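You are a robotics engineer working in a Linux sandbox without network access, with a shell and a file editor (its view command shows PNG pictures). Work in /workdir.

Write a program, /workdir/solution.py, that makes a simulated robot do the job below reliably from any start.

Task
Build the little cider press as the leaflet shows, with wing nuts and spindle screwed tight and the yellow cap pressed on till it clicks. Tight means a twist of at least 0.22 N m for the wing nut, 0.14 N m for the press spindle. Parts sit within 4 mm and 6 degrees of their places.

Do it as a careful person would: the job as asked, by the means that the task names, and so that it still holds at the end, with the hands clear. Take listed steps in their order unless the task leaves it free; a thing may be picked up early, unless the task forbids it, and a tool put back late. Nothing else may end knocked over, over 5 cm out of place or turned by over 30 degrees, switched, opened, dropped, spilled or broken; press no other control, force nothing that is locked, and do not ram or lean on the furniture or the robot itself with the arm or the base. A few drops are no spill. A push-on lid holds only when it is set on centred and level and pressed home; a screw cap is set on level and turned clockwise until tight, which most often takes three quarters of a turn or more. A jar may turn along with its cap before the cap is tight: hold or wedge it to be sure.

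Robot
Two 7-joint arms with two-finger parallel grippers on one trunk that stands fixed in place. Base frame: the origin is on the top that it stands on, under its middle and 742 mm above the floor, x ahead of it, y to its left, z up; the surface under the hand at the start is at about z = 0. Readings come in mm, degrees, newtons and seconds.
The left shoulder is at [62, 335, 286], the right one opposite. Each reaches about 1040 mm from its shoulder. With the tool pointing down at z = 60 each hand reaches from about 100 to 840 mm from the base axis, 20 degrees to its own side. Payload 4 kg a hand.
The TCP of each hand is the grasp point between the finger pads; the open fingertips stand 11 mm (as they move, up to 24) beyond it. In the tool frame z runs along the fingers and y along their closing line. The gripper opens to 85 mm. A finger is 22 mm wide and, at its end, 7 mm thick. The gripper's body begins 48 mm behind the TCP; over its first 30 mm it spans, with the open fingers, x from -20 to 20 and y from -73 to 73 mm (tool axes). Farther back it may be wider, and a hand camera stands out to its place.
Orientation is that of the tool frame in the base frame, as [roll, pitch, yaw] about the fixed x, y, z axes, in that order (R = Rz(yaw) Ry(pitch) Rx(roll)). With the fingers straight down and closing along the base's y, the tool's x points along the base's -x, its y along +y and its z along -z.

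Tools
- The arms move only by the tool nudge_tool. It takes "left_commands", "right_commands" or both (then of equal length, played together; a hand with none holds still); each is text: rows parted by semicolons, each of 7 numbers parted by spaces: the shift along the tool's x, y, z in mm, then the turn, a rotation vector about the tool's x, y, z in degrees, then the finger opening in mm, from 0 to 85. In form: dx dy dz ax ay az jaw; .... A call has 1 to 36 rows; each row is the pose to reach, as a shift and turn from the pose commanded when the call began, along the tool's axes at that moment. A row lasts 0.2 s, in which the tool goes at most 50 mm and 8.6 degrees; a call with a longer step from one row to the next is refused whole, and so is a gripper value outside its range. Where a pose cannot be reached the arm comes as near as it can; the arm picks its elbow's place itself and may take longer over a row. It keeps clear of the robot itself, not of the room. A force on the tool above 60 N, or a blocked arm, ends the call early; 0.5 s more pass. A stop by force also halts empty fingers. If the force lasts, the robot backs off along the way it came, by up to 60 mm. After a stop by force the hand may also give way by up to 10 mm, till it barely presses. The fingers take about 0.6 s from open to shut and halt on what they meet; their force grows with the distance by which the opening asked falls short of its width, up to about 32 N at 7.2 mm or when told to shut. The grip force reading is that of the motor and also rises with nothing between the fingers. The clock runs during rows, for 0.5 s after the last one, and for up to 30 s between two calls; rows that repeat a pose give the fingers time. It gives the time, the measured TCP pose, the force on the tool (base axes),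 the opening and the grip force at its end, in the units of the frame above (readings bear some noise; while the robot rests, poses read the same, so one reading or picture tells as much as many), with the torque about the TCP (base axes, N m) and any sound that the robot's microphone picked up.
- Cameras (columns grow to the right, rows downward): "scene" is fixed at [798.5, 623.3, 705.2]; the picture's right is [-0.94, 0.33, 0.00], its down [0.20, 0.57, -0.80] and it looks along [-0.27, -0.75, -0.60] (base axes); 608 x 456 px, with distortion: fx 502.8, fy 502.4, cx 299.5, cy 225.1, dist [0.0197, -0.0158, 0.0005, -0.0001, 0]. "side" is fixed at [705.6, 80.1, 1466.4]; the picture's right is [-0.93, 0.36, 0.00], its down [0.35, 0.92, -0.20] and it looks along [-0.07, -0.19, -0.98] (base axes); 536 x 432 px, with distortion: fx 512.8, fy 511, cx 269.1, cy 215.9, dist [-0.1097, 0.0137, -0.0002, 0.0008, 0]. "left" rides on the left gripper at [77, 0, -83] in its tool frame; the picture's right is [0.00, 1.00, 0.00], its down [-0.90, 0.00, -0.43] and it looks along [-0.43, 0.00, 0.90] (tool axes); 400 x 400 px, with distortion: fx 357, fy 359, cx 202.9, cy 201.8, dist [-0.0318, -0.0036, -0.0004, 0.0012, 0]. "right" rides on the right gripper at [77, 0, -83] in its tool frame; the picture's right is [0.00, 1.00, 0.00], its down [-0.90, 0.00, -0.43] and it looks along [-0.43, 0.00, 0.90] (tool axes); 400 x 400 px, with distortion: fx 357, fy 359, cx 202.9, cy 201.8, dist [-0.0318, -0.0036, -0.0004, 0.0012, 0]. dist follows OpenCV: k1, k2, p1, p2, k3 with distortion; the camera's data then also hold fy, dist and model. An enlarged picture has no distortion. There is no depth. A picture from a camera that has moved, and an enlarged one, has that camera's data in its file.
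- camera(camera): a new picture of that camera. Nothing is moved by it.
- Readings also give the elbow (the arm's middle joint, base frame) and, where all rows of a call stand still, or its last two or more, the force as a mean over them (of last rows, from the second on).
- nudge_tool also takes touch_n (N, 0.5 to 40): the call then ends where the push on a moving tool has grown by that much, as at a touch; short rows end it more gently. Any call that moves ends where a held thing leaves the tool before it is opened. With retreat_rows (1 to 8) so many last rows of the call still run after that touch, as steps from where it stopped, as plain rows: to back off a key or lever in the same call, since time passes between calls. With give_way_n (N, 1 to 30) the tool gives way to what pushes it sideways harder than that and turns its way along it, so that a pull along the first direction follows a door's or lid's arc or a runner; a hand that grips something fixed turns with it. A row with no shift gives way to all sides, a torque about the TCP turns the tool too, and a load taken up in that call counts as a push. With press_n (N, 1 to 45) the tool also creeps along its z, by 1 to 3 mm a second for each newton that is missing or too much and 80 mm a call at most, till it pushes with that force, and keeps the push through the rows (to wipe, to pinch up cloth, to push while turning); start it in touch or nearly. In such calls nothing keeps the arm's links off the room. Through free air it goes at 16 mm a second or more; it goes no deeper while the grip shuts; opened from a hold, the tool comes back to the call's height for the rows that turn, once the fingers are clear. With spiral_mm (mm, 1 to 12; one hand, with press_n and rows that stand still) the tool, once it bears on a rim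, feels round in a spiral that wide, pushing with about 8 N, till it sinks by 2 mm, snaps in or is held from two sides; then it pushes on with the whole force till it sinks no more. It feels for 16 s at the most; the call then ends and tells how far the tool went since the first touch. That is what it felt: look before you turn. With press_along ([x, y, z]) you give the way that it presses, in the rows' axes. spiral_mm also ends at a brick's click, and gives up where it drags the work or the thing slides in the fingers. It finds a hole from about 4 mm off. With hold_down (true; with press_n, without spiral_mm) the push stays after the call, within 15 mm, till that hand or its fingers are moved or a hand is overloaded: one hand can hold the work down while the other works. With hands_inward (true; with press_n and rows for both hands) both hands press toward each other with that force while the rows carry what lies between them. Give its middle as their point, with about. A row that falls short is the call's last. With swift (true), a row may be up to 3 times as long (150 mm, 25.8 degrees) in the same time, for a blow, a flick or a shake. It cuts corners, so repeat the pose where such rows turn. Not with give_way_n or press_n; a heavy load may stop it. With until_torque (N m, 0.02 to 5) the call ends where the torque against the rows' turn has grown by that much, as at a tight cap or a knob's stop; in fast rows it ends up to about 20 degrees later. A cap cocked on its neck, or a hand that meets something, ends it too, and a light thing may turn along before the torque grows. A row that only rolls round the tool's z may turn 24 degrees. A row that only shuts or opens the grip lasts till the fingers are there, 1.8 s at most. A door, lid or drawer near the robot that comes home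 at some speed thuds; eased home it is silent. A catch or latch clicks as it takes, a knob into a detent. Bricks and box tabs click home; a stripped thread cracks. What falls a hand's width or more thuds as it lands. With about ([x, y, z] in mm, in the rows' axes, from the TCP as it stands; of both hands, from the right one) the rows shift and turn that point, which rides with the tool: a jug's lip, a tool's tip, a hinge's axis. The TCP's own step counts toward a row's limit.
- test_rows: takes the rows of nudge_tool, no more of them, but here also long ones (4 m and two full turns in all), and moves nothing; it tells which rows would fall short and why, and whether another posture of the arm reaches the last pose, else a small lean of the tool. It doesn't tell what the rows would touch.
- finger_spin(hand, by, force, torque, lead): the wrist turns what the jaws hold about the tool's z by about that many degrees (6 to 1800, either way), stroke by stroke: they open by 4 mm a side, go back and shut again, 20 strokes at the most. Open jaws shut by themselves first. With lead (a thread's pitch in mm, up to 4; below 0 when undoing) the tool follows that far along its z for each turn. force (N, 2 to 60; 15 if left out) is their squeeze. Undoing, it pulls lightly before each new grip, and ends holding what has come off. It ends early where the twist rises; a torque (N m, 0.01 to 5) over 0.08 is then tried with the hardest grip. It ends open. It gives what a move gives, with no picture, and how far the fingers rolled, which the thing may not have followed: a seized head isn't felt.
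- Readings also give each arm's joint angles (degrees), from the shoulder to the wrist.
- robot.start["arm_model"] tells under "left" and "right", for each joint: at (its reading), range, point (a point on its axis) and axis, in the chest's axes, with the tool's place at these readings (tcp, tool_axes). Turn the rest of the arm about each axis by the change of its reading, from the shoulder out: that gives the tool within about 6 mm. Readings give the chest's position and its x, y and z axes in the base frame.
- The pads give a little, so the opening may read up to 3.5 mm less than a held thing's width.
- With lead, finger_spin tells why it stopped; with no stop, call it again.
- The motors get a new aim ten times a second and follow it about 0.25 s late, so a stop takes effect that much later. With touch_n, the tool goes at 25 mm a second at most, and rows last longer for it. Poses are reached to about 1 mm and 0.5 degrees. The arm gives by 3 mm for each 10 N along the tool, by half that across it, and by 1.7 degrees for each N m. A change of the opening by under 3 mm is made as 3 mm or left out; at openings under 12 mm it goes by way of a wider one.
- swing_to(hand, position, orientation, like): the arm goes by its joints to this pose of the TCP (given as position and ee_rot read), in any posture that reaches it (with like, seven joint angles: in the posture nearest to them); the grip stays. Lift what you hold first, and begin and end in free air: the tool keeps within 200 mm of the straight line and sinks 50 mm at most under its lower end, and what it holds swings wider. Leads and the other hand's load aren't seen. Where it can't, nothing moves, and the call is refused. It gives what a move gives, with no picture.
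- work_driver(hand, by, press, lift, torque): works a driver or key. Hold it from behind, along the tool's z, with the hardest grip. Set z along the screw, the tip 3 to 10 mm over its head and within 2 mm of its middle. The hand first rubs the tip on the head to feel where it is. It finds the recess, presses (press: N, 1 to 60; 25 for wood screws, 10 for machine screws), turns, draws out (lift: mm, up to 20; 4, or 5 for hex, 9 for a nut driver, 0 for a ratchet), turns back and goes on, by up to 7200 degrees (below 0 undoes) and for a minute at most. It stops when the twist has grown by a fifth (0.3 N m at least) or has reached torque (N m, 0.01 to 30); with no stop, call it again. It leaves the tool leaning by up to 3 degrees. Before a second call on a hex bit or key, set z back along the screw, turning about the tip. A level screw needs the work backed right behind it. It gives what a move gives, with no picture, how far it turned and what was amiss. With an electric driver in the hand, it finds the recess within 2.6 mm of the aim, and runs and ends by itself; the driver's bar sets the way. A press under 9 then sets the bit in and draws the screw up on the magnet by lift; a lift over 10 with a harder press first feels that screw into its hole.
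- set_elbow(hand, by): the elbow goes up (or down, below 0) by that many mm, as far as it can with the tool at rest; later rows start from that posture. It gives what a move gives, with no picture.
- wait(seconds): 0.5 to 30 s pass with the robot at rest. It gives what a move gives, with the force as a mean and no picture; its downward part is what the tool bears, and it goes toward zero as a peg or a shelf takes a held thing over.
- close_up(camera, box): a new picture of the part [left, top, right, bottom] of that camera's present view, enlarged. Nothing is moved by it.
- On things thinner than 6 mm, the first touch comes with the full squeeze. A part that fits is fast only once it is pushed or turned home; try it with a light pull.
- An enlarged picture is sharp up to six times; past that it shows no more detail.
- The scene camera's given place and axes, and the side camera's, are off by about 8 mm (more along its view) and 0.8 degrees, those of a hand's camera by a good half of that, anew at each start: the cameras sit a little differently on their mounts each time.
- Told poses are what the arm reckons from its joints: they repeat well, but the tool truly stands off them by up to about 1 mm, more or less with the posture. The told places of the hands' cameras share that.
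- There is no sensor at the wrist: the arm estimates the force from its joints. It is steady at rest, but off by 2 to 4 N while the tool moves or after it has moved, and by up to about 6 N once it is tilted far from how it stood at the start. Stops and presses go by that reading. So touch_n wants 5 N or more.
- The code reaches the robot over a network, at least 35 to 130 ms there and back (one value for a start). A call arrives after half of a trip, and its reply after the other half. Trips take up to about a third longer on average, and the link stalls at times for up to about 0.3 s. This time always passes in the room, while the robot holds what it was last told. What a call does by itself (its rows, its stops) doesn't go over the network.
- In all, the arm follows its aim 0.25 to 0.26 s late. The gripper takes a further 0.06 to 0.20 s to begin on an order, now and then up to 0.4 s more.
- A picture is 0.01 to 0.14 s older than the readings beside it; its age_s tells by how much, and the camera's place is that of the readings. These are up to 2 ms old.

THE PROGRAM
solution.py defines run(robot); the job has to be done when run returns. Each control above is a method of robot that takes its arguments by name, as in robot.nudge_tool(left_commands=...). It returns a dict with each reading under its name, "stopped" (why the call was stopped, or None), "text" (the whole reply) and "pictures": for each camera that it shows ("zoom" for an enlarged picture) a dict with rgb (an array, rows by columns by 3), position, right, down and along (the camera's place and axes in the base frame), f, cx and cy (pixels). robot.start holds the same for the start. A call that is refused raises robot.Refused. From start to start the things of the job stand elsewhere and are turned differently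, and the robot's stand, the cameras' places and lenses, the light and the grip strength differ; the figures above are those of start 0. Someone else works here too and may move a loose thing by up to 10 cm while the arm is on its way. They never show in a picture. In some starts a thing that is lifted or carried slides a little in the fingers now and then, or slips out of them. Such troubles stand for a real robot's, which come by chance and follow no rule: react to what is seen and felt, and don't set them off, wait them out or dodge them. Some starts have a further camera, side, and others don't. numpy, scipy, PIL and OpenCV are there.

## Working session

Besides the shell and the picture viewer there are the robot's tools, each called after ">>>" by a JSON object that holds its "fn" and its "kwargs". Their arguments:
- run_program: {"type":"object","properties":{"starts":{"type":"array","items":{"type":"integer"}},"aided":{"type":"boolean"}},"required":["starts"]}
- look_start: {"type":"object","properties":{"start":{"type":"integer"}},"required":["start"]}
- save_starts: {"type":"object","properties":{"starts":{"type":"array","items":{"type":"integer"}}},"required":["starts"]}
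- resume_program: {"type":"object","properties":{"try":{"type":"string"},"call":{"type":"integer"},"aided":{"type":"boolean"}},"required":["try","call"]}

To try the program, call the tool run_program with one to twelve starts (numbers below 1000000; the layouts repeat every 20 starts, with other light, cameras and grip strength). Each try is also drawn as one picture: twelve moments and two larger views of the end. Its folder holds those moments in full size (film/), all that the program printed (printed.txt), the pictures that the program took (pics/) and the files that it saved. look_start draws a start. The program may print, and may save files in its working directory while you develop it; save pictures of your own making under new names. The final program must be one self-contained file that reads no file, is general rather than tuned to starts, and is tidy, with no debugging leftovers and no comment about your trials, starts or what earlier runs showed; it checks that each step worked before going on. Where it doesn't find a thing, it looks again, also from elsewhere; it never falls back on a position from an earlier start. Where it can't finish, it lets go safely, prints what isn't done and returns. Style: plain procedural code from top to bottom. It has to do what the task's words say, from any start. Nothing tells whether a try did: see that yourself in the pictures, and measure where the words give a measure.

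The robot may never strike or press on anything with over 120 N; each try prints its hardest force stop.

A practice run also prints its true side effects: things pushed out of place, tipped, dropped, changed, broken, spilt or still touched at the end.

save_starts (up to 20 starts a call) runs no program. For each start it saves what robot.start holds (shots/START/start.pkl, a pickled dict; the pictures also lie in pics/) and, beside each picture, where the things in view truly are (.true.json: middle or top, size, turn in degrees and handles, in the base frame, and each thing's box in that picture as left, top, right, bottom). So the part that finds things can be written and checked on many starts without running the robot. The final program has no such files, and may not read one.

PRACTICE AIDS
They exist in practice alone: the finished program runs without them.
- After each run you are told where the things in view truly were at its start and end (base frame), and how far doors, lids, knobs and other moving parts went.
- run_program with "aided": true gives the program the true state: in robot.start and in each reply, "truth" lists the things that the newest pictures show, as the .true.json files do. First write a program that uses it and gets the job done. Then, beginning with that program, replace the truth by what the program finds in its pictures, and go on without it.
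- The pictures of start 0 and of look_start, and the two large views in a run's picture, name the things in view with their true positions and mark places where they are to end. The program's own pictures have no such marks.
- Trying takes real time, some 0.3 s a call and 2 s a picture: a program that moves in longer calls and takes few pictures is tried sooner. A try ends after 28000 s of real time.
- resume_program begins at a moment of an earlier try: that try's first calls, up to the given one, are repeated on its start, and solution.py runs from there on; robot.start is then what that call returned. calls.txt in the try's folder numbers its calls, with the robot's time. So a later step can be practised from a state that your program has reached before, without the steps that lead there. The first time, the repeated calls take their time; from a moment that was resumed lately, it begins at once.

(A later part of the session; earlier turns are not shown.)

```bash
cd /workdir; cat src/30_vision.py src/40_motion.py
```

```text
# ---------------------------------------------------------------- pictures

def project(view, points):
    local = (points - view["pose"][:3, 3]) @ view["pose"][:3, :3]
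    return view["f"] * local[..., :2] / np.maximum(local[..., 2:], 1) + view["centre"]


def in_picture(view, pixels):
    return np.all((pixels > 3) & (pixels < np.array(view["image"].shape[1::-1]) - 4), axis=-1)


def sample(image, pixels):
    pixels = pixels.astype(np.float32)
    return cv2.remap(image, pixels[..., 0], pixels[..., 1], cv2.INTER_LINEAR, borderMode=cv2.BORDER_REPLICATE)


def make_view(picture):
    camera = np.eye(4)
    camera[:3, :3] = Rotation.from_matrix(np.array([picture["right"], picture["down"], picture["along"]]).T).as_matrix()
    camera[:3, 3] = picture["position"]
    image = 60 * np.log(cv2.GaussianBlur(picture["rgb"].astype(np.float32), (0, 0), 0.8) + 40)
    return {"pose": camera, "f": picture["f"], "centre": np.array([picture["cx"], picture["cy"]]),
            "rgb": picture["rgb"], "image": image, "fingers": [], "slant": 1.1}


def edge_field(image, blur):
    """Two channels per pixel, the cosine and sine of twice the edge's normal angle; 0 where there is no edge."""
    gx, gy = (cv2.Sobel(image, -1, dx, 1 - dx, scale=0.125) for dx in (1, 0))
    energy = np.sum(gx * gx + gy * gy, axis=2)
    field = np.dstack([np.sum(gx * gx - gy * gy, axis=2), np.sum(2 * gx * gy, axis=2)])
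    nearby = cv2.GaussianBlur(energy, (0, 0), 2.5)
    return cv2.GaussianBlur(field / (0.5 * energy + 0.5 * nearby + 3.0)[..., None], (0, 0), blur)


def picture_edges(view, place, edges):
    """Pixels and unit normals of edge points; place may be a stack of poses."""
    turn = np.swapaxes(place[..., :3, :3], -1, -2)
    points = edges[:, :3] @ turn + place[..., None, :3, 3]
    pixels = project(view, points)
    along = project(view, points + 0.1 * edges[:, 3:6] @ turn) - pixels
    return pixels, along[..., ::-1] * [-1, 1] / (norm(along, axis=-1, keepdims=True) + 1e-9)


def agreement(view, places, edges, blur=0.8):
    """How well edges lie on the picture's edges at each of the places: near 1 if they do, near 0 if not."""
    if len(edges) == 0:
        return np.zeros((len(places), 1))
    if ("field", blur) not in view:
        view["field", blur] = edge_field(view["image"], blur)
    pixels, normals = picture_edges(view, places, edges)
    field, nx, ny = sample(view["field", blur], pixels), normals[..., 0], normals[..., 1]
    return (field[..., 0] * (nx * nx - ny * ny) + field[..., 1] * 2 * nx * ny) * in_picture(view, pixels)


def match_quality(views, thing, place, others=()):
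    """How well the views show a thing at a place, weighted to the direction in which they show it worst."""
    merit, weight = 0.0, 1e-6
    for view in views:
        edges = visible_edges(thing, place, view, others)
        values, normals = agreement(view, place[None], edges)[0], picture_edges(view, place, edges)[1]
        if len(edges):
            shares = (normals @ circle(1, 0, sides=12)[:6, :2].T) ** 2
            merit += 0.4 * values.sum() + 0.6 * len(edges) * np.min(values @ shares / (shares.sum(axis=0) + 1))
        weight += max(len(edges), 0.4 * len(visible_edges(thing, place, view)) if others else 0)
    return merit / max(weight, 25)


def mottling(views, thing, place, others):
    """How much the colour varies inside a thing's outline."""
    points = moved(place, thing["middle"] + np.vstack([(thing["points"] - thing["middle"]) * share for share in (0.2, 0.6)]))
    spreads = []
    for view in views:
        pixels = project(view, points)
        pixels = pixels[in_picture(view, pixels) & ~hidden(points, view["pose"][:3, 3], view["fingers"] + others)]
        if len(pixels) > 10:
            colours = sample(view["image"], pixels[None])[0]
            spreads.append(norm(colours - np.median(colours, axis=0), axis=1).mean())
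    return np.median(spreads or [0])


def edge_matches(view, thing, place, reach, others=()):
    """For each visible edge point, the nearest strong picture edge within reach mm."""
    edges = visible_edges(thing, place, view, others)
    if len(edges) == 0:
        return np.zeros((0, 3)), np.zeros((0, 2)), np.zeros((0, 2)), np.zeros(0)
    pixels, normals = picture_edges(view, place, edges)
    scale = view["f"] / norm(moved(place, edges[:, :3]) - view["pose"][:3, 3], axis=1)
    span = max(2.0, reach * scale.mean())
    steps = np.arange(-np.ceil(span) - 1, np.ceil(span) + 1.01, 0.5)
    grid = pixels[:, None] + normals[:, None] * steps[:, None]
    profile = np.mean([sample(view["image"], grid + k * (normals[:, ::-1] * [1, -1])[:, None]) for k in range(-2, 3)], axis=0)
    slope = norm(profile[:, 2:] - profile[:, :-2], axis=2)
    before, here, after, steps = slope[:, :-2], slope[:, 1:-1], slope[:, 2:], steps[2:-2]
    merit = np.sqrt(here) * (here >= np.maximum(before, after)) * np.exp(-(steps / span) ** 2)
    best = np.arange(len(edges)), merit.argmax(axis=1)
    offset = steps[best[1]] + 0.25 * (after[best] - before[best]) / (2 * here[best] - before[best] - after[best] + 1e-6)
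    good = (merit[best] > 0) & (here[best] > 1.0)
    weight = np.minimum(here[best] / 4, 1) / scale
    return edges[good, :3], (pixels + normals * offset[:, None])[good], normals[good], weight[good]


def misfit(view, place, matches):
    """About the distances in mm between edge points and the picture edges matched to them."""
    points, pixels, normals, weight = matches
    return np.sum((project(view, moved(place, points)) - pixels) * normals, axis=1) * weight


def fit(views, thing, place, freedom, reaches=(2.5, 1.5, 1.0, 0.7), others=(), pivot=None):
    """Refines a pose. freedom is how far it may be off along and about the axes of the pivot, a pose that by default
    is level and at the thing's middle. A solid thing may also look a little larger or smaller than its shape."""
    pivot = pose(*moved(place, thing["middle"])) if pivot is None else pivot
    rest, change = inv(pivot) @ place, np.zeros(7)

    def placed(values, swell=0.012 * bool(thing["solids"])):
        size = np.diag([1 + swell * values[6]] * 3 + [1])
        size[:3, 3] = -swell * values[6] * thing["middle"]
        return pivot @ twist(values[:6] * freedom) @ rest @ size

    for reach in reaches:
        matches = [edge_matches(view, thing, placed(change), reach, others) for view in views]
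        for _ in range(4):
            errors = np.array([np.concatenate([misfit(view, trial, found) for view, found in zip(views, matches)])
                               for trial in map(placed, change + np.r_[np.zeros((1, 7)), 0.001 * np.eye(7)])])
            slopes = (errors[1:] - errors[0]) / 0.001
            weights = 1 / (1 + (errors[0] / (0.25 * reach)) ** 2) / 0.6 ** 2
            change -= np.linalg.solve(slopes * weights @ slopes.T + np.eye(7), slopes * weights @ errors[0] + change)
    return placed(change, 0), match_quality(views, thing, placed(change), others)


def best_fit(views, thing, starts, freedom, **options):
    return max((fit(views, thing, start, freedom, **options) for start in starts), key=lambda found: found[1], default=(None, 0))


def hidden_cells(grid, eye, things):
    coarse = grid[1::3, 1::3]
    behind = hidden(coarse.reshape(-1, 3), eye, things).reshape(coarse.shape[:2])
    return cv2.resize(behind.astype(np.uint8), grid.shape[1::-1], interpolation=cv2.INTER_NEAREST_EXACT) > 0


def level_field(views, grid, others):
    """How clearly the views show an edge at each point of a level grid, for 12 directions; up to about 200."""
    total, count = np.zeros(grid.shape[:2] + (2,), np.float32), np.full(grid.shape[:2], 0.4, np.float32)
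    for view in views:
        pixels, eye = project(view, grid), view["pose"][:3, 3]
        shown = in_picture(view, pixels) & (norm(grid[..., :2] - eye[:2], axis=2) < view["slant"] * (eye[2] - grid[..., 2]))
        if shown.any():
            cell = norm(grid[0, 1] - grid[0, 0]) * view["f"] / norm(grid[shown].mean(axis=0) - eye)
            shown &= ~hidden_cells(grid, eye, view["fingers"])
            image = cv2.GaussianBlur(view["image"], (0, 0), 0.4 * cell) if cell > 1.5 else view["image"]
            total += edge_field(sample(image, pixels), 0.7) * (shown & ~hidden_cells(grid, eye, others))[..., None]
            count += shown
    return np.moveaxis(total @ circle(-200, 0, sides=12)[:, :2].T.astype(np.float32), 2, 0) / count


def sweep(views, thing, turns, area, spans, step, rise=0.0, most=1, others=(), apart=None):
    """The poses at which a thing's outlines from above show best. turns lists pairs of a pose about the area's
    origin and yaws to add to it; each is tried within the spans along the area's x and y, and up to rise higher."""
    layer = step * (2 if rise else 1)
    outlines = [top_edges(thing, base) for base, _ in turns]
    points = np.vstack([group for groups in outlines for group in groups])
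    margin, low = int(norm(points[:, :2], axis=1).max() / step) + 2, points[:, 2].min()
    levels, rows, columns = int(rise / layer) + 1, 2 * int(spans[1] / step) + 1, 2 * int(spans[0] / step) + 1
    xs, ys = (step * (np.arange(cells + 2 * margin) - cells // 2 - margin) for cells in (columns, rows))
    needed = np.unique(np.unique(np.round((points[:, 2] - low) / layer)).astype(int)[:, None] + np.arange(levels))
    volume = np.zeros((needed[-1] + 1, 12, len(ys), len(xs)), np.int16)
    for k in needed:
        volume[k] = level_field(views, moved(area, np.dstack(np.broadcast_arrays(xs[None], ys[:, None], low + k * layer))), others)
    best, choice, tried = np.full((levels, rows, columns), -999, np.float32), np.zeros((levels, rows, columns), int), []
    for (base, yaws), groups in zip(turns, outlines):
        for yaw in yaws if all(map(len, groups)) else ():
            means = []
            for group in groups:
                cells = np.c_[moved(pose(yaw=yaw), group[:, :3])[:, :2] / step + margin, (group[:, 2] - low) / layer,
                              (group[:, 3] + yaw) / 15]
                total = np.zeros(best.shape, np.int16)
                for column, row, k, direction in np.round(cells).astype(int).tolist():
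                    total += volume[k:k + levels, direction % 12, row:row + rows, column:column + columns]
                means.append(total / np.float32(len(group) + 2))
            score = 3 * np.minimum(*means) + means[0] + means[1]
            choice[score > best] = len(tried)
            np.maximum(best, score, out=best)
            tried.append(pose(yaw=yaw) @ base)
    found = []
    for _ in range(most if tried else 0):
        level, row, column = np.unravel_index(best.argmax(), best.shape)
        found.append(area @ pose(xs[column + margin], ys[row + margin], level * layer) @ tried[choice[level, row, column]])
        cv2.circle(best[level], (int(column), int(row)), int(min(apart or max(9, thing["radius"] / 4), spans[0] / 3) / step), -999, -1)
    return found


def angle_step(reach, step):
    return np.clip(np.degrees(1.5 * step / reach), 1, 15)


def upright_turns(thing, z, step):
    return [(pose(z=z), np.arange(0, thing["period"] or 1, angle_step(np.abs(thing["points"][:, :2]).max(), step)))]


def resting_turns(name, heights):
    """The ways in which a small part can rest on something flat at these heights."""
    bases = [pose(pitch=tilt) @ pose(yaw=spin) for tilt, spin in RESTS[name]]
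    return [(raised(base, z - lowest(name, base)), np.arange(0, 360 if abs(base[2, 2]) < 0.5 else SHAPES[name]["period"] or 1, 6))
            for base in bases for z in heights]


def any_turns(name, z, step):
    """All the ways in which a part may be turned, with its lowest point at height z."""
    thing, turns = SHAPES[name], []
    on_end = pose(pitch=90 * (name in ("beam", "handle"))) @ pose(*-thing["middle"])
    girth = np.abs(moved(on_end, thing["points"])[:, :2]).max()
    spins = np.linspace(0, thing["period"], 2 * int(thing["period"] / angle_step(girth, step) / 3) or 1, endpoint=False)
    pitch = 90 / round(90 / max(2.5, angle_step(thing["radius"], step)))
    for tilt in np.arange(0, 90.1 if name in REVERSIBLE else 180.1, pitch):
        yaws = np.linspace(0, 360, int(360 * np.sin(np.radians(tilt)) / pitch) + 1, endpoint=False)
        for spin in spins:
            base = pose(pitch=tilt) @ pose(yaw=spin) @ on_end
            turns.append((raised(base, z - lowest(name, base)), yaws))
    return turns
# ---------------------------------------------------------------- what is known

def note(reply):
    """Keeps the readings of a reply."""
    state["sounds"] += str(reply.get("heard", ""))
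    for hand in HANDS:
        if hand + "_position" in reply:
            roll, pitch, yaw = reply[hand + "_ee_rot"]
            state[hand].update(pose=pose(*reply[hand + "_position"], yaw, pitch, roll), width=reply[hand + "_width"],
                               force=np.array(reply.get(hand + "_mean force", reply[hand + "_contact_force"])),
                               torque=np.array(reply[hand + "_ft_torque"]), joints=reply[hand + "_joint angles"])
    return reply


def begin(robot):
    """built and shunned are in the press's frame, which each arm reckons a little differently.
    found holds the loose parts' places, and trail the point where a part that went astray was last."""
    state.clear()
    state.update(robot=robot, sounds="", built=[], shunned=[], found={name: [] for name in PARTS}, stands=[], trail=None,
                 searches=0, left={}, right={})
    note(robot.start)
    for hand in HANDS:
        arm, lens = state[hand], make_view(robot.start["pictures"][hand])
        mount = inv(arm["pose"]) @ lens["pose"]
        arm.update({"aim": arm["pose"], "jaw": 85, "load": None, "lens": lens, "mount": mount, "told mount": mount})


def standing(hand):
    """The press as far as it is built."""
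    return [(body_of(name), state[hand]["press"] @ place) for name, place in state["built"]]


def fixed_things(hand):
    return standing(hand) + [(body_of(name), state[hand]["press"] @ place) for name, place in state["shunned"]]


def loose_parts():
    return [(body_of(name), place) for name, places in state["found"].items() for place in places]


def missing(name):
    """How many parts of a kind are at no known place."""
    in_work = [built for built, _ in state["built"]] + [state[hand]["load"] for hand in HANDS]
    return PARTS[name]["count"] - in_work.count(name) - len(state["found"][name])


def headway():
    """How high things may stand whose places are not known."""
    if not state["built"]:
        return LEAFLET_TOP
    return BOARD + max([25] + [SHAPES[name]["height"] for name in PARTS if missing(name)])


def points_of(things):
    return np.vstack([np.zeros((0, 3))] + [moved(place, thing["points"]) for thing, place in things])


def held_pose(hand):
    return state[hand]["pose"] @ inv(state[hand]["grip"])


def check_load(hand):
    arm, name = state[hand], state[hand]["load"]
    if name and arm["width"] < 2:
        arm["load"], state["trail"] = None, middle_of(name, held_pose(hand))
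        raise Trouble(f"the {name} slipped out of the fingers")


# ---------------------------------------------------------------- what the arms can do

def azimuth(hand, place):
    x, y = place[:2, 3] - SHOULDER[hand][:2]
    return np.degrees(np.arctan2(y, x))


def wrist_offset(hand, tool):
    return tool[:3, 3] - HAND_LENGTH * tool[:3, 2] - SHOULDER[hand]


def headroom(hand, tool):
    """How much higher than this pose the tool can go."""
    x, y, z = wrist_offset(hand, tool)
    return max(0.0, np.sqrt(max(0.0, REACH ** 2 - x * x - y * y)) - z)


def wrist_angles(hand, tool):
    """About how far the last three joints are from their middles at this pose, with the elbow up."""
    x, y, z = wrist_offset(hand, tool)
    stretch = norm([x, y, z])
    bend = np.arccos(np.clip((FOREARM ** 2 + stretch ** 2 - UPPER_ARM ** 2) / (2 * FOREARM * stretch), -1, 1))
    turn = pose(yaw=np.degrees(np.arctan2(y, x)), pitch=np.degrees(np.arccos(z / stretch) + bend)).T @ tool
    return np.degrees([np.arctan2(turn[1, 2], turn[0, 2]), np.arccos(np.clip(turn[2, 2], -1, 1)), np.arctan2(turn[2, 1], turn[2, 0])])


def wrist_turn(hand, tool):
    return wrist_angles(hand, tool)[2]


def strain(hand, tool):
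    """A cost that grows with the tool's lean and towards the limits of the arm, and is BARRED beyond them."""
    offset, lean = wrist_offset(hand, tool), 180 - tilt_of(tool)
    crossing = (offset + SHOULDER[hand])[1] * (1 if hand == "right" else -1)
    if lean > STEEPEST_LEAN or not 265 < norm(offset) < REACH or norm(offset[:2]) < 150 or offset[0] < 30 or crossing > 100 + offset[0] * 0.6:
        return BARRED
    swing, bend, turn = np.abs(wrist_angles(hand, tool))
    if swing > 120 or not 15 < bend < 110 or turn > 158:
        return BARRED
    return (2 * (lean > 4) + lean / 8 + max(0, norm(offset) - 660, 340 - norm(offset)) / 12
            + (max(0, turn - 70) + max(0, swing - 50)) / 25 + max(0, turn - 135) / 2 + max(0, crossing - 150) / 20)


def nearest_hand(place):
    return min(HANDS, key=lambda hand: strain(hand, downward(*place[:2, 3], 230, azimuth(hand, place)))
               + norm(place[:2, 3] - SHOULDER[hand][:2]) / 1000)


# ---------------------------------------------------------------- moving

def send(hand, poses, jaw=None, **options):
    """Moves the tool through the poses, and keeps track of where it is commanded to be. Gives the reply."""
    arm = state[hand]
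    jaw = arm["jaw"] if jaw is None else jaw
    text = "; ".join(" ".join(f"{value:.3f}" for value in [*six_of(inv(arm["aim"]) @ step), jaw]) for step in poses)
    reply = note(state["robot"].nudge_tool(**{hand + "_commands": text}, **options))
    aim, way = poses[-1], poses[-1][:3, 3] - arm["aim"][:3, 3]
    if reply["stopped"] and "touch_n" in options:
        aim = pose(*way * (way @ (arm["pose"] - aim)[:3, 3]) / (way @ way)) @ aim
    elif reply["stopped"] or np.abs(six_of(inv(aim) @ arm["pose"])[3:]).max() > 4:
        aim = arm["pose"]
    arm.update(aim=aim, jaw=jaw)
    check_load(hand)
    return reply


def between(start, end, step=45.0):
    """Poses along the straight way, the last of them the end."""
    change = six_of(inv(start) @ end)
    count = int(max(norm(change[:3]) / step, norm(change[3:]) / 8)) + 1
    return [start @ twist(change * (k + 1) / count) for k in range(count)]


def follow(hand, poses, jaw=None):
    """Moves through free air, where the readings of the arm at rest also tell how true the kept aim is."""
    arm = state[hand]
    while poses:
        poses = between(arm["aim"], poses[0]) + poses[1:]
        reply = send(hand, poses[:21], jaw)
        if np.abs(six_of(inv(arm["aim"]) @ arm["pose"])).max() > 1.5:
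            note(state["robot"].wait(seconds=0.7))
            check_load(hand)
        error, poses = six_of(inv(arm["aim"]) @ arm["pose"]), poses[21:]
        arm["aim"] = arm["aim"] @ twist(error * (1.0 if np.abs(error).max() > 1.5 else 0.3))
        if reply["stopped"]:
            raise Trouble(f"the {hand} hand was {reply['stopped']}")


def glide(hand, target, jaw=None, step=45.0):
    follow(hand, between(state[hand]["aim"], target, step), jaw)


def lift(hand, height):
    glide(hand, raised(state[hand]["aim"], np.clip(height, 0, headroom(hand, state[hand]["aim"]))), step=25)


def feel(hand, target, force=8):
    """Goes slowly to the target. Tells whether it got there without touching anything."""
    poses = between(state[hand]["aim"], target, 4.5)
    return not any(send(hand, poses[first:first + 36], touch_n=force)["stopped"] for first in range(0, len(poses), 36))


def set_jaw(hand, jaw):
    send(hand, [state[hand]["aim"]] * 2, jaw)


def clear_heights(hand, way):
    """For each tool pose of a way, the height at which the hand and its load pass over what may be under them."""
    arm, body = state[hand], hand_shape(12, 85)["points"][::3]
    if arm["load"]:
        body = np.r_[body, moved(inv(arm["grip"]), SHAPES[arm["load"]]["points"][::2])]
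    tops, least = points_of(fixed_things(hand) + loose_parts() + state["stands"]), headway()
    tops, heights = tops[tops[:, 2] > least], []
    for tool in way:
        points = moved(tool, body)
        under = np.where(cdist(points[:, :2], tops[:, :2]) < 32, tops[:, 2], 0).max(axis=1, initial=least)
        heights.append(tool[2, 3] + max(0.0, np.max(under + 18 - points[:, 2])))
    return np.minimum(np.maximum.accumulate(heights), np.maximum.accumulate(heights[::-1])[::-1])


def arched(hand, way):
    """The way raised to clear what is under it, as far as the arm can."""
    return [raised(tool, min(height - tool[2, 3], headroom(hand, tool))) for tool, height in zip(way, clear_heights(hand, way))]


def carrying_way(hand, way):
    """Of a way and some that bow to its sides, the one that keeps the load lowest and over the board."""
    options, side = [], np.cross((way[-1] - way[0])[:3, 3], [0, 0, 1])
    for bow in (0, -0.15, 0.15, -0.3, 0.3):
        bowed = arched(hand, [pose(*side * bow * np.sin(share)) @ tool for tool, share in zip(way, np.linspace(0, np.pi, len(way)))])
        _, outward, heights = moved(inv(state[hand]["press"]), np.array(bowed)[:, :3, 3]).T
        if bow == 0 or max(strain(hand, tool) for tool in bowed) < BARRED:
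            options.append((heights.mean() + 50 * abs(bow) + 2 * max(0, np.abs(outward - 50).max() - 130), bowed))
    return min(options, key=lambda option: option[0])[1]


def travel(hand, target, jaw=None):
    """Goes up, across above everything on the way, and down to the target; with a load it goes gently."""
    arm = state[hand]
    start, joint = arm["aim"], arm["joints"][6] * (1 if hand == "right" else -1)
    swing = wrist_turn(hand, target) - joint - wrapped(wrist_turn(hand, start) - joint) + azimuth(hand, target) - azimuth(hand, start)
    swing += wrapped(heading(target) - heading(start) - swing)
    first, last = (six_of(inv(downward(*end[:3, 3], heading(end))) @ end) for end in (start, target))
    shares = np.linspace(0, 1, int(max(gap(start, target) / (17 if arm["load"] else 30), (abs(swing) + norm(last - first)) / 7)) + 2)
    way = [downward(*(start + share * (target - start))[:3, 3], heading(start) + share * swing) @ twist(first + share * (last - first))
           for share in shares]
    poses = [start]
    for tool in (carrying_way if arm["load"] else arched)(hand, way) + [target]:
        poses += between(poses[-1], tool, 25 if arm["load"] else 45)
    follow(hand, poses[1:], jaw)
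    if np.abs(six_of(inv(target) @ arm["pose"])).max() > 4:
        glide(hand, target)
    if np.abs(six_of(inv(target) @ arm["pose"])).max() > 6:
        raise Trouble(f"the {hand} hand did not get to {target[:3, 3].round()}")


def is_parked(hand):
    return norm(state[hand]["pose"][:3, 3] - PARK[hand]) < 10


def park(hand):
    if not is_parked(hand):
        travel(hand, downward(*PARK[hand], azimuth(hand, pose(*PARK[hand]))), None if state[hand]["load"] else 85)


def use(hand):
    """Gets the other hand out of the way, and unwinds this one's arm if it nears the ends of its joints."""
    arm = state[hand]
    park(HANDS[1 - HANDS.index(hand)])
    if (max(abs(arm["joints"][k]) for k in (0, 2, 4)) > 115 or arm["joints"][1] < -25) and not arm["load"]:
        park(hand)
        lift(hand, 60)
        tool = raised(arm["aim"], 10)
        plain = [azimuth(hand, tool) * (1 if hand == "right" else -1), 15, 0, 75, 0, 90, 0]
        note(state["robot"].swing_to(hand=hand, position=tool[:3, 3].tolist(), orientation=[180, 0, heading(tool)], like=plain))
        arm["aim"] = arm["pose"]
    return hand


# ---------------------------------------------------------------- looking

def look(hand, point=None, radius=None):
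    """A view from the hand's camera, enlarged to the radius about a point if one is given."""
    arm = state[hand]
    note(state["robot"].wait(seconds=0.5))
    size = arm["lens"]["rgb"].shape[0]
    corner, side = np.zeros(2), size
    if point is not None:
        view = dict(arm["lens"], pose=arm["pose"] @ arm["mount"])
        side = int(np.clip(2 * arm["lens"]["f"] * radius / norm(point - view["pose"][:3, 3]), size / 6, size))
        corner = np.clip(project(view, point) - side / 2, 0, size - side)
    left, top = corner.astype(int).tolist()
    view = make_view(state["robot"].close_up(camera=hand, box=[left, top, left + side, top + side])["pictures"]["zoom"])
    tool = view["pose"] @ inv(arm["told mount"])
    tool[:3, 3] = arm["pose"][:3, 3]
    view.update(tool=tool, pose=tool @ arm["mount"], fingers=[(finger_shape(arm["width"]), tool)])
    return view


def viewpoint(hand, point, yaw, distance, lean=0.0):
    """The tool pose from which the camera looks at a point; a lean turns the view towards straight down."""
    tool = downward(0, 0, 0, yaw) @ pose(pitch=lean)
    camera = tool @ state[hand]["mount"]
    tool[:3, 3] = point - camera[:3, 3] - distance * camera[:3, 2]
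    return tool


def look_around(hand, point, radius, count, lean=0):
    """Up to count views of what lies within the radius of a point, from sides as far apart as the arm can manage."""
    tools, views, things = [], [], fixed_things(hand) + loose_parts()
    for turn in (-115, -80, -40, 0, 40, 80, 115):
        options = (viewpoint(hand, point, azimuth(hand, pose(*point)) + turn, max(2 * radius, 230) + farther, lean + more)
                   for farther in (0, 70, 140) for more in (0, 12, -12, 24))
        options = [tool for tool in options if strain(hand, tool) < BARRED and abs(wrist_turn(hand, tool)) < 140
                   and lowest_of_hand(tool) > headway() and clearance(hand_shape(12, 85), tool, things) > 12]
        if options:
            tools.append(min(options, key=lambda tool: hidden(point[None], (tool @ state[hand]["mount"])[:3, 3], standing(hand))[0]))
    tools.sort(key=lambda tool: wrist_turn(hand, tool) * np.sign(-wrist_turn(hand, state[hand]["aim"]) or 1))
    for k in np.unique(np.linspace(0, len(tools) - 1, count).round().astype(int)) if tools else ():
        with contextlib.suppress(Trouble):
            travel(use(hand), tools[k], 85)
            views.append(look(hand, point, radius))
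    return views
```

```bash
cd /workdir; cat src/50_find.py
```

```text
# ---------------------------------------------------------------- finding the press

def redness(rgb):
    red, green, blue = np.moveaxis(rgb.astype(np.float32) + 12, 2, 0)
    return (red > 1.9 * green) & (green < 1.35 * blue)


def press_guesses():
    """Places where the fixed cameras show something like the press's red base, the likeliest first."""
    guesses, thing = [], SHAPES["sockets"]
    for name in ("scene", "side"):
        if name in state["robot"].start["pictures"]:
            picture = state["robot"].camera(camera=name)["pictures"][name]
            lens = np.array([[picture["f"], 0, picture["cx"]], [0, picture.get("fy", picture["f"]), picture["cy"]], [0, 0, 1]])
            view = make_view(dict(picture, rgb=cv2.undistort(picture["rgb"], lens, np.array(picture.get("dist", [0] * 5), float))))
            view["slant"] = 4
            for place in sweep([view], thing, upright_turns(thing, 0, 3), pose(450), (450, 450), 3, most=4):
                ring = project(view, moved(place, np.vstack([circle(radius, FLOOR) for radius in (25, 45, 78)])))
                red = sample(redness(view["rgb"]).astype(np.float32), ring[None]).mean()
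                guesses.append((match_quality([view], thing, place) + 0.5 * red, place))
    guesses = [place for _, place in sorted(guesses, key=lambda guess: -guess[0])]
    return guesses[:3] + [pose(450, y) for y in (0, -200, 200)]


def sight_press(hand, guess):
    """The press's pose from a look at the guessed place, or None."""
    travel(hand, viewpoint(hand, guess[:3, 3] + [0, 0, FLOOR], azimuth(hand, guess), 370, 15), 85)
    views, thing = [look(hand)], SHAPES["sockets"]
    starts = sweep(views, thing, upright_turns(thing, 0, 1.5), pose(*guess[:2, 3]), (150, 150), 1.5, most=2)
    place, quality = best_fit(views, thing, starts, (5, 5, 4, 0.5, 0.5, 4), reaches=(4, 3, 2))
    return pose(*place[:2, 3], 0, yaw_of(place) + 180 * (place[:2, 1] @ place[:2, 3] < 0)) if quality > 0.3 else None


def calibrate(hand):
    """Fits the camera's mount and the press's pose, as this arm reckons it, to views of the floor's stripes."""
    arm, views, stripes = state[hand], [], SHAPES["stripes"]
    press = arm["press"]
    floor, middle = press[:3, 3] + [0, 0, FLOOR], azimuth(hand, press)
    for turn, side in ((-90, 1), (-30, -1), (30, 1), (90, -1)):
        travel(hand, downward(*press[:2, 3], 262, middle + turn) @ pose(y=55 * side), 85)
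        views.append(look(hand, floor, 75))
    glide(hand, downward(*press[:2, 3], 262, middle + 90))
    for turn in (90, 30, -30, -90):
        glide(hand, downward(*press[:2, 3], 170, middle + turn))
        views.append(look(hand, floor, 65))
    lift(hand, 90)
    spread = np.array([4, 4, 4, 0.5, 0.5, 0.5, 20, 20, 10])

    def placed(values):
        values = values * spread
        return arm["told mount"] @ twist(values[:6]), press @ pose(values[6], values[7], 0, values[8])

    def errors(values):
        mount, place = placed(values)
        return np.concatenate([misfit(dict(view, pose=view["tool"] @ mount), place, found) / 0.3
                               for view, found in zip(views, matches)] + [values])

    matches = []
    for view in views:
        rough = sweep([view], SHAPES["sockets"], [(pose(z=-18), np.arange(-3, 3.1, 1))], press, (22, 22), 1.2, 36)[0]
        matches.append(edge_matches(view, stripes, fit([view], stripes, rough, (2, 2, 5, 0.5, 0.5, 1), (1.2, 0.8))[0], 0.6))
    values = np.zeros(9)
    for _ in range(3):
        values = least_squares(errors, values, loss="soft_l1").x
        mount, place = placed(values)
        for view in views:
            view["pose"] = view["tool"] @ mount
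        matches = [edge_matches(view, stripes, place, 0.7) for view in views]
    if match_quality(views, stripes, place) < 0.5:
        return False
    arm.update(mount=mount, press=place)
    return True


def find_press():
    for hand in HANDS:
        park(hand)
    for guess in press_guesses():
        first = use(nearest_hand(guess))
        second = HANDS[1 - HANDS.index(first)]
        state[first]["press"] = sight_press(first, guess)
        if state[first]["press"] is not None:
            state.update(built=[("base", np.eye(4))],
                         shunned=[("table", np.eye(4))] + [("leaflet's space", pose(x)) for x in (-250, 250)])
            if calibrate(first):
                state[second]["press"] = state[first]["press"]
                if calibrate(use(second)) or calibrate(second):
                    return
            state.update(built=[], shunned=[])
    raise Failure("the press's base was not found")


# ---------------------------------------------------------------- finding the parts

def stand_under(name, place):
    """What holds such a part upright on the board, as a list of things."""
    return [(SHAPES[name + "'s stand"], place)] if name + "'s stand" in SHAPES and tilt_of(place) < 8 else []


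def is_possible(name, place):
    """Whether a part could lie so: resting on something, and not inside anything."""
    things = fixed_things("left") + loose_parts() + (state["stands"] if tilt_of(place) > 8 else [])
    room = clearance(body_of(name), place, things)
    core = min(distance_from(thing, moved(inv(at), middle_of(name, place)[None])) for thing, at in things)
    return room > -6.5 and core > 2 and (room < 6 or lowest(name, place) < 35)


def settled(name, place):
    """The place made exactly level and set on the board if it is nearly so, or else just clear of what is under it."""
    if name in REVERSIBLE and tilt_of(place) > 90:
        place = upended(name, place)
    if tilt_of(place) < 4:
        x, y, z = middle_of(name, place) - SHAPES[name]["middle"]
        place = pose(x, y, BOARD if abs(z - BOARD) < 3.5 else z, yaw_of(place))
    return raised(place, np.clip(-clearance(body_of(name), place, fixed_things("left")), 0, 3))


def judged(views, name, start, freedom):
    """A part's pose refined from a start, and how sure it is. A lying stave has a plain face, unlike the racks' slats."""
    thing, others = SHAPES[name], standing("left") + loose_parts() + stand_under(name, start)
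    place, quality = fit(views, thing, start, freedom, (3, 2, 1.2), others)
    if name == "stave" and tilt_of(place) > 8:
        quality -= 0.02 * max(0, mottling(views, thing, place, others) - 10)
    return place, quality * (quality > 0.15 and is_possible(name, place))


def variants(name, place, tipped):
    """Poses that look much like this one from above: spun about the part's own axis, or perhaps tipped about its top."""
    thing, place = SHAPES[name], upended(name, place) if name in REVERSIBLE and tilt_of(place) > 90 else place
    if name in THREADS:
        level = pose(*middle_of(name, place), yaw_of(place)) @ pose(*-thing["middle"]) if tilt_of(place) < 12 else place
        return [place] + [level @ pose(yaw=yaw) for yaw in range(0, thing["period"], 15)]
    if name == "stave" and tipped and tilt_of(place) < 25:
        top = place @ pose(z=thing["height"])
        return [top @ pose(pitch=pitch, roll=roll) @ pose(z=-thing["height"]) for pitch, roll in itertools.product(range(-12, 13, 4), repeat=2)]
    return [place]


def clearest(views, name, starts, tipped, count):
    """Up to count different poses of a part, refined from starts, with how sure each is; the surest first."""
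    freedom, found = (3, 3, 3, 6, 6, 6) if tipped else (3, 3, 0.1, 0.1, 0.1, 6), []
    for place, quality in sorted((judged(views, name, start, freedom) for start in starts), key=lambda fitted: -fitted[1]):
        if len(found) < count + 2 and all(norm(middle_of(name, place) - middle_of(name, other)) > 20 for other, _ in found):
            tries = [judged(views, name, start, freedom) for start in variants(name, place, tipped)]
            found.append(max(tries + [(place, quality)], key=lambda fitted: fitted[1]))
    return sorted(found, key=lambda fitted: -fitted[1])[:count]


def spot(views, name, area, spans, heights=None, count=1, guesses=()):
    """Up to count places in an area where views show such a part, the clearest first: upright on the board,
    or else turned any way, with its lowest point at or between some heights."""
    thing, rise = SHAPES[name], 0
    step = 2.5 if name == "beam" else np.clip(thing["radius"] / 16, 1.5, 2.5 if heights else 1.5)
    if not heights:
        turns = upright_turns(thing, BOARD, step)
    elif name in RESTS:
        turns = resting_turns(name, heights)
    else:
        turns, rise = any_turns(name, min(heights), step), np.ptp(heights) + 10
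    starts = sweep(views, thing, turns, area, spans, step, rise, 150 if rise or count > 2 else 80,
                   standing("left") + loose_parts(), None if rise else 6.5)
    found = clearest(views, name, [*guesses, *starts], bool(heights), count)
    return [place for place, quality in found if quality > max(0.22 if heights else 0.17, 0.5 * found[0][1])]


def find_leaflet(side):
    """Keeps the hands out of all the space behind one side of the press, or just off the leaflet if it shows clearly."""
    area, thing = state["left"]["press"] @ pose(170 * side, -220), SHAPES["leaflet"]
    state["shunned"] = [(name, place) for name, place in state["shunned"] if place[0, 3] * side >= 0]
    views = look_around(use(nearest_hand(area)), area[:3, 3] + [0, 0, 60], 270, 4)
    starts = sweep(views, thing, [(np.eye(4), np.arange(-40, 41))], area, (240, 140), 6, most=20, apart=30)
    place, quality = best_fit(views, thing, starts, (8, 8, 2, 1, 1, 2), reaches=(12, 8, 6, 4, 3))
    if quality > 0.45:
        state["shunned"] = [("table", np.eye(4)), ("leaflet", inv(state["left"]["press"]) @ place)]


def survey():
    """Looks over the board on both sides of the press, and then closer at the parts of which there are several.
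    The leaflet stands behind the side that is free of staves."""
    press, views = state["left"]["press"], []
    stations = [press @ pose(along, 60, BOARD) for along in (-340, -120, 120, 340)]
    for hand in sorted(HANDS, key=is_parked):
        for station in (station for station in stations if nearest_hand(station) == hand):
            for turn in (-30, 30):
                tool = viewpoint(hand, station[:3, 3], azimuth(hand, station) + turn, 430, 15)
                if strain(hand, tool) < BARRED:
                    travel(use(hand), tool, 85)
                    views.append(look(hand))
    for name in sorted(PARTS, key=lambda name: (PARTS[name]["count"], -SHAPES[name]["radius"])):
        count = PARTS[name]["count"]
        places = spot(views, name, press @ pose(y=60), (480, 210), count=count)
        if count > 1 and places:
            group = np.mean([middle_of(name, place) for place in places if gap(place, places[0]) < 200], axis=0)
            close = look_around(nearest_hand(pose(*group)), group + [0, 0, SHAPES[name]["height"] / 4], 135, 3 + count // 4, 6)
            places = spot(close, name, pose(*group[:2]), (150, 150), count=count, guesses=places) or places
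        state["found"][name] = sorted((settled(name, place) for place in places), key=lambda place: gap(place, press))
        state["stands"] += [stand for place in state["found"][name] for stand in stand_under(name, place)]
    if state["found"]["stave"]:
        find_leaflet(-np.sign(sum((inv(press) @ place)[0, 3] for place in state["found"]["stave"])))


def pin_down(hand, name, guess):
    """The pose of a part, turned any way, from close views of where it seems to be; or None."""
    thing, starts = SHAPES[name], [guess]
    views = look_around(hand, middle_of(name, guess), thing["radius"] + 15, 3, 6)
    step = np.clip(thing["radius"] / 16, 1.0, 2.5)
    if views and thing["radius"] < 60:
        turns = any_turns(name, lowest(name, guess) - 6, step)
        starts += sweep(views, thing, turns, pose(*middle_of(name, guess)[:2]), (12, 12), step, 12, 30, standing(hand))
    place, quality = clearest(views, name, starts, True, 1)[0]
    return settled(name, place) if quality > 0.45 else None


def search(name, point, rejected):
    """Looks round a point for a missing part: upright on the board, lying low, or on the press.
    Tells whether it found one, which then comes first among those found."""
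    hand, area, press = nearest_hand(pose(*point)), pose(*point[:2]), state["left"]["press"]
    tops = {round(moved(place, part["corners"])[:, 2].max()) for thing, place in standing(hand) for part in thing["solids"]}
    stages = [(area, (140, 140), None), (area, (140, 140), [0, BOARD, 27])]
    stages += [(press, (135, 100), [top for top in tops if top > 30])] * int(gap(area, press) < 150)
    views = look_around(hand, np.r_[point[:2], 25 * len(stages) - 25], 175, 4, 6)
    state["searches"] += 1
    for area, spans, heights in stages if views else ():
        for guess in spot(views, name, area, spans, heights, 2 if heights else 1):
            if all(norm(middle_of(name, guess) - middle) > 8 for middle in rejected):
                place = pin_down(hand, name, guess)
                if place is not None:
                    state["found"][name].insert(0, place)
                    return True
                rejected.append(middle_of(name, guess))
    return False


def whereabouts(name):
    """The next place to try for a part, or None. One that has gone astray is searched for outwards from its trail,
    and all over the table once no other of its kind is left."""
    press, trail, places = state["left"]["press"], state["trail"], state["found"][name]
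    if missing(name) and (trail is not None or not places):
        points = [moved(press, np.array([x, y, 0])) for x in range(-400, 401, 200) for y in (-200, -20, 150)]
        points.sort(key=lambda point: gap(pose(*point), press if trail is None else pose(*trail)))
        points, rejected = [trail] * (trail is not None) + points, []
        for point in points[:5] if places else points:
            if state["searches"] >= MOST_SEARCHES or search(name, point, rejected):
                break
    state["trail"] = None
    return places.pop(0) if places else None


def inspect(hand, name, guess):
    """The exact pose of a part from a close look at where it should be, or None."""
    thing, middle, lying = SHAPES[name], middle_of(name, guess), tilt_of(guess) > 1
    views, area = [look(hand, middle, thing["radius"] + 12)], pose(*middle[:2])
    yaws = np.arange(-30, 31, 5) if thing["period"] or lying else [0]
    starts = [guess] + sweep(views, thing, [(inv(area) @ guess, yaws)], area, (14, 14), 0.7, most=2)
    freedom = (2, 2, 1.5, 1, 1, 3) if lying else (3, 3, 0.1, 0.1, 0.1, 4 * bool(thing["period"]))
    others = standing(hand) + loose_parts() + stand_under(name, guess)
    place, quality = best_fit(views, thing, starts, freedom, others=others)
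    if name in THREADS and not lying:
        place, quality = best_fit(views, thing, variants(name, place, False), freedom, others=others)
        place = place @ pose(yaw=wrapped(yaw_of(inv(guess) @ place), thing["period"]) - yaw_of(inv(guess) @ place))
    return place if quality > 0.45 else None
```

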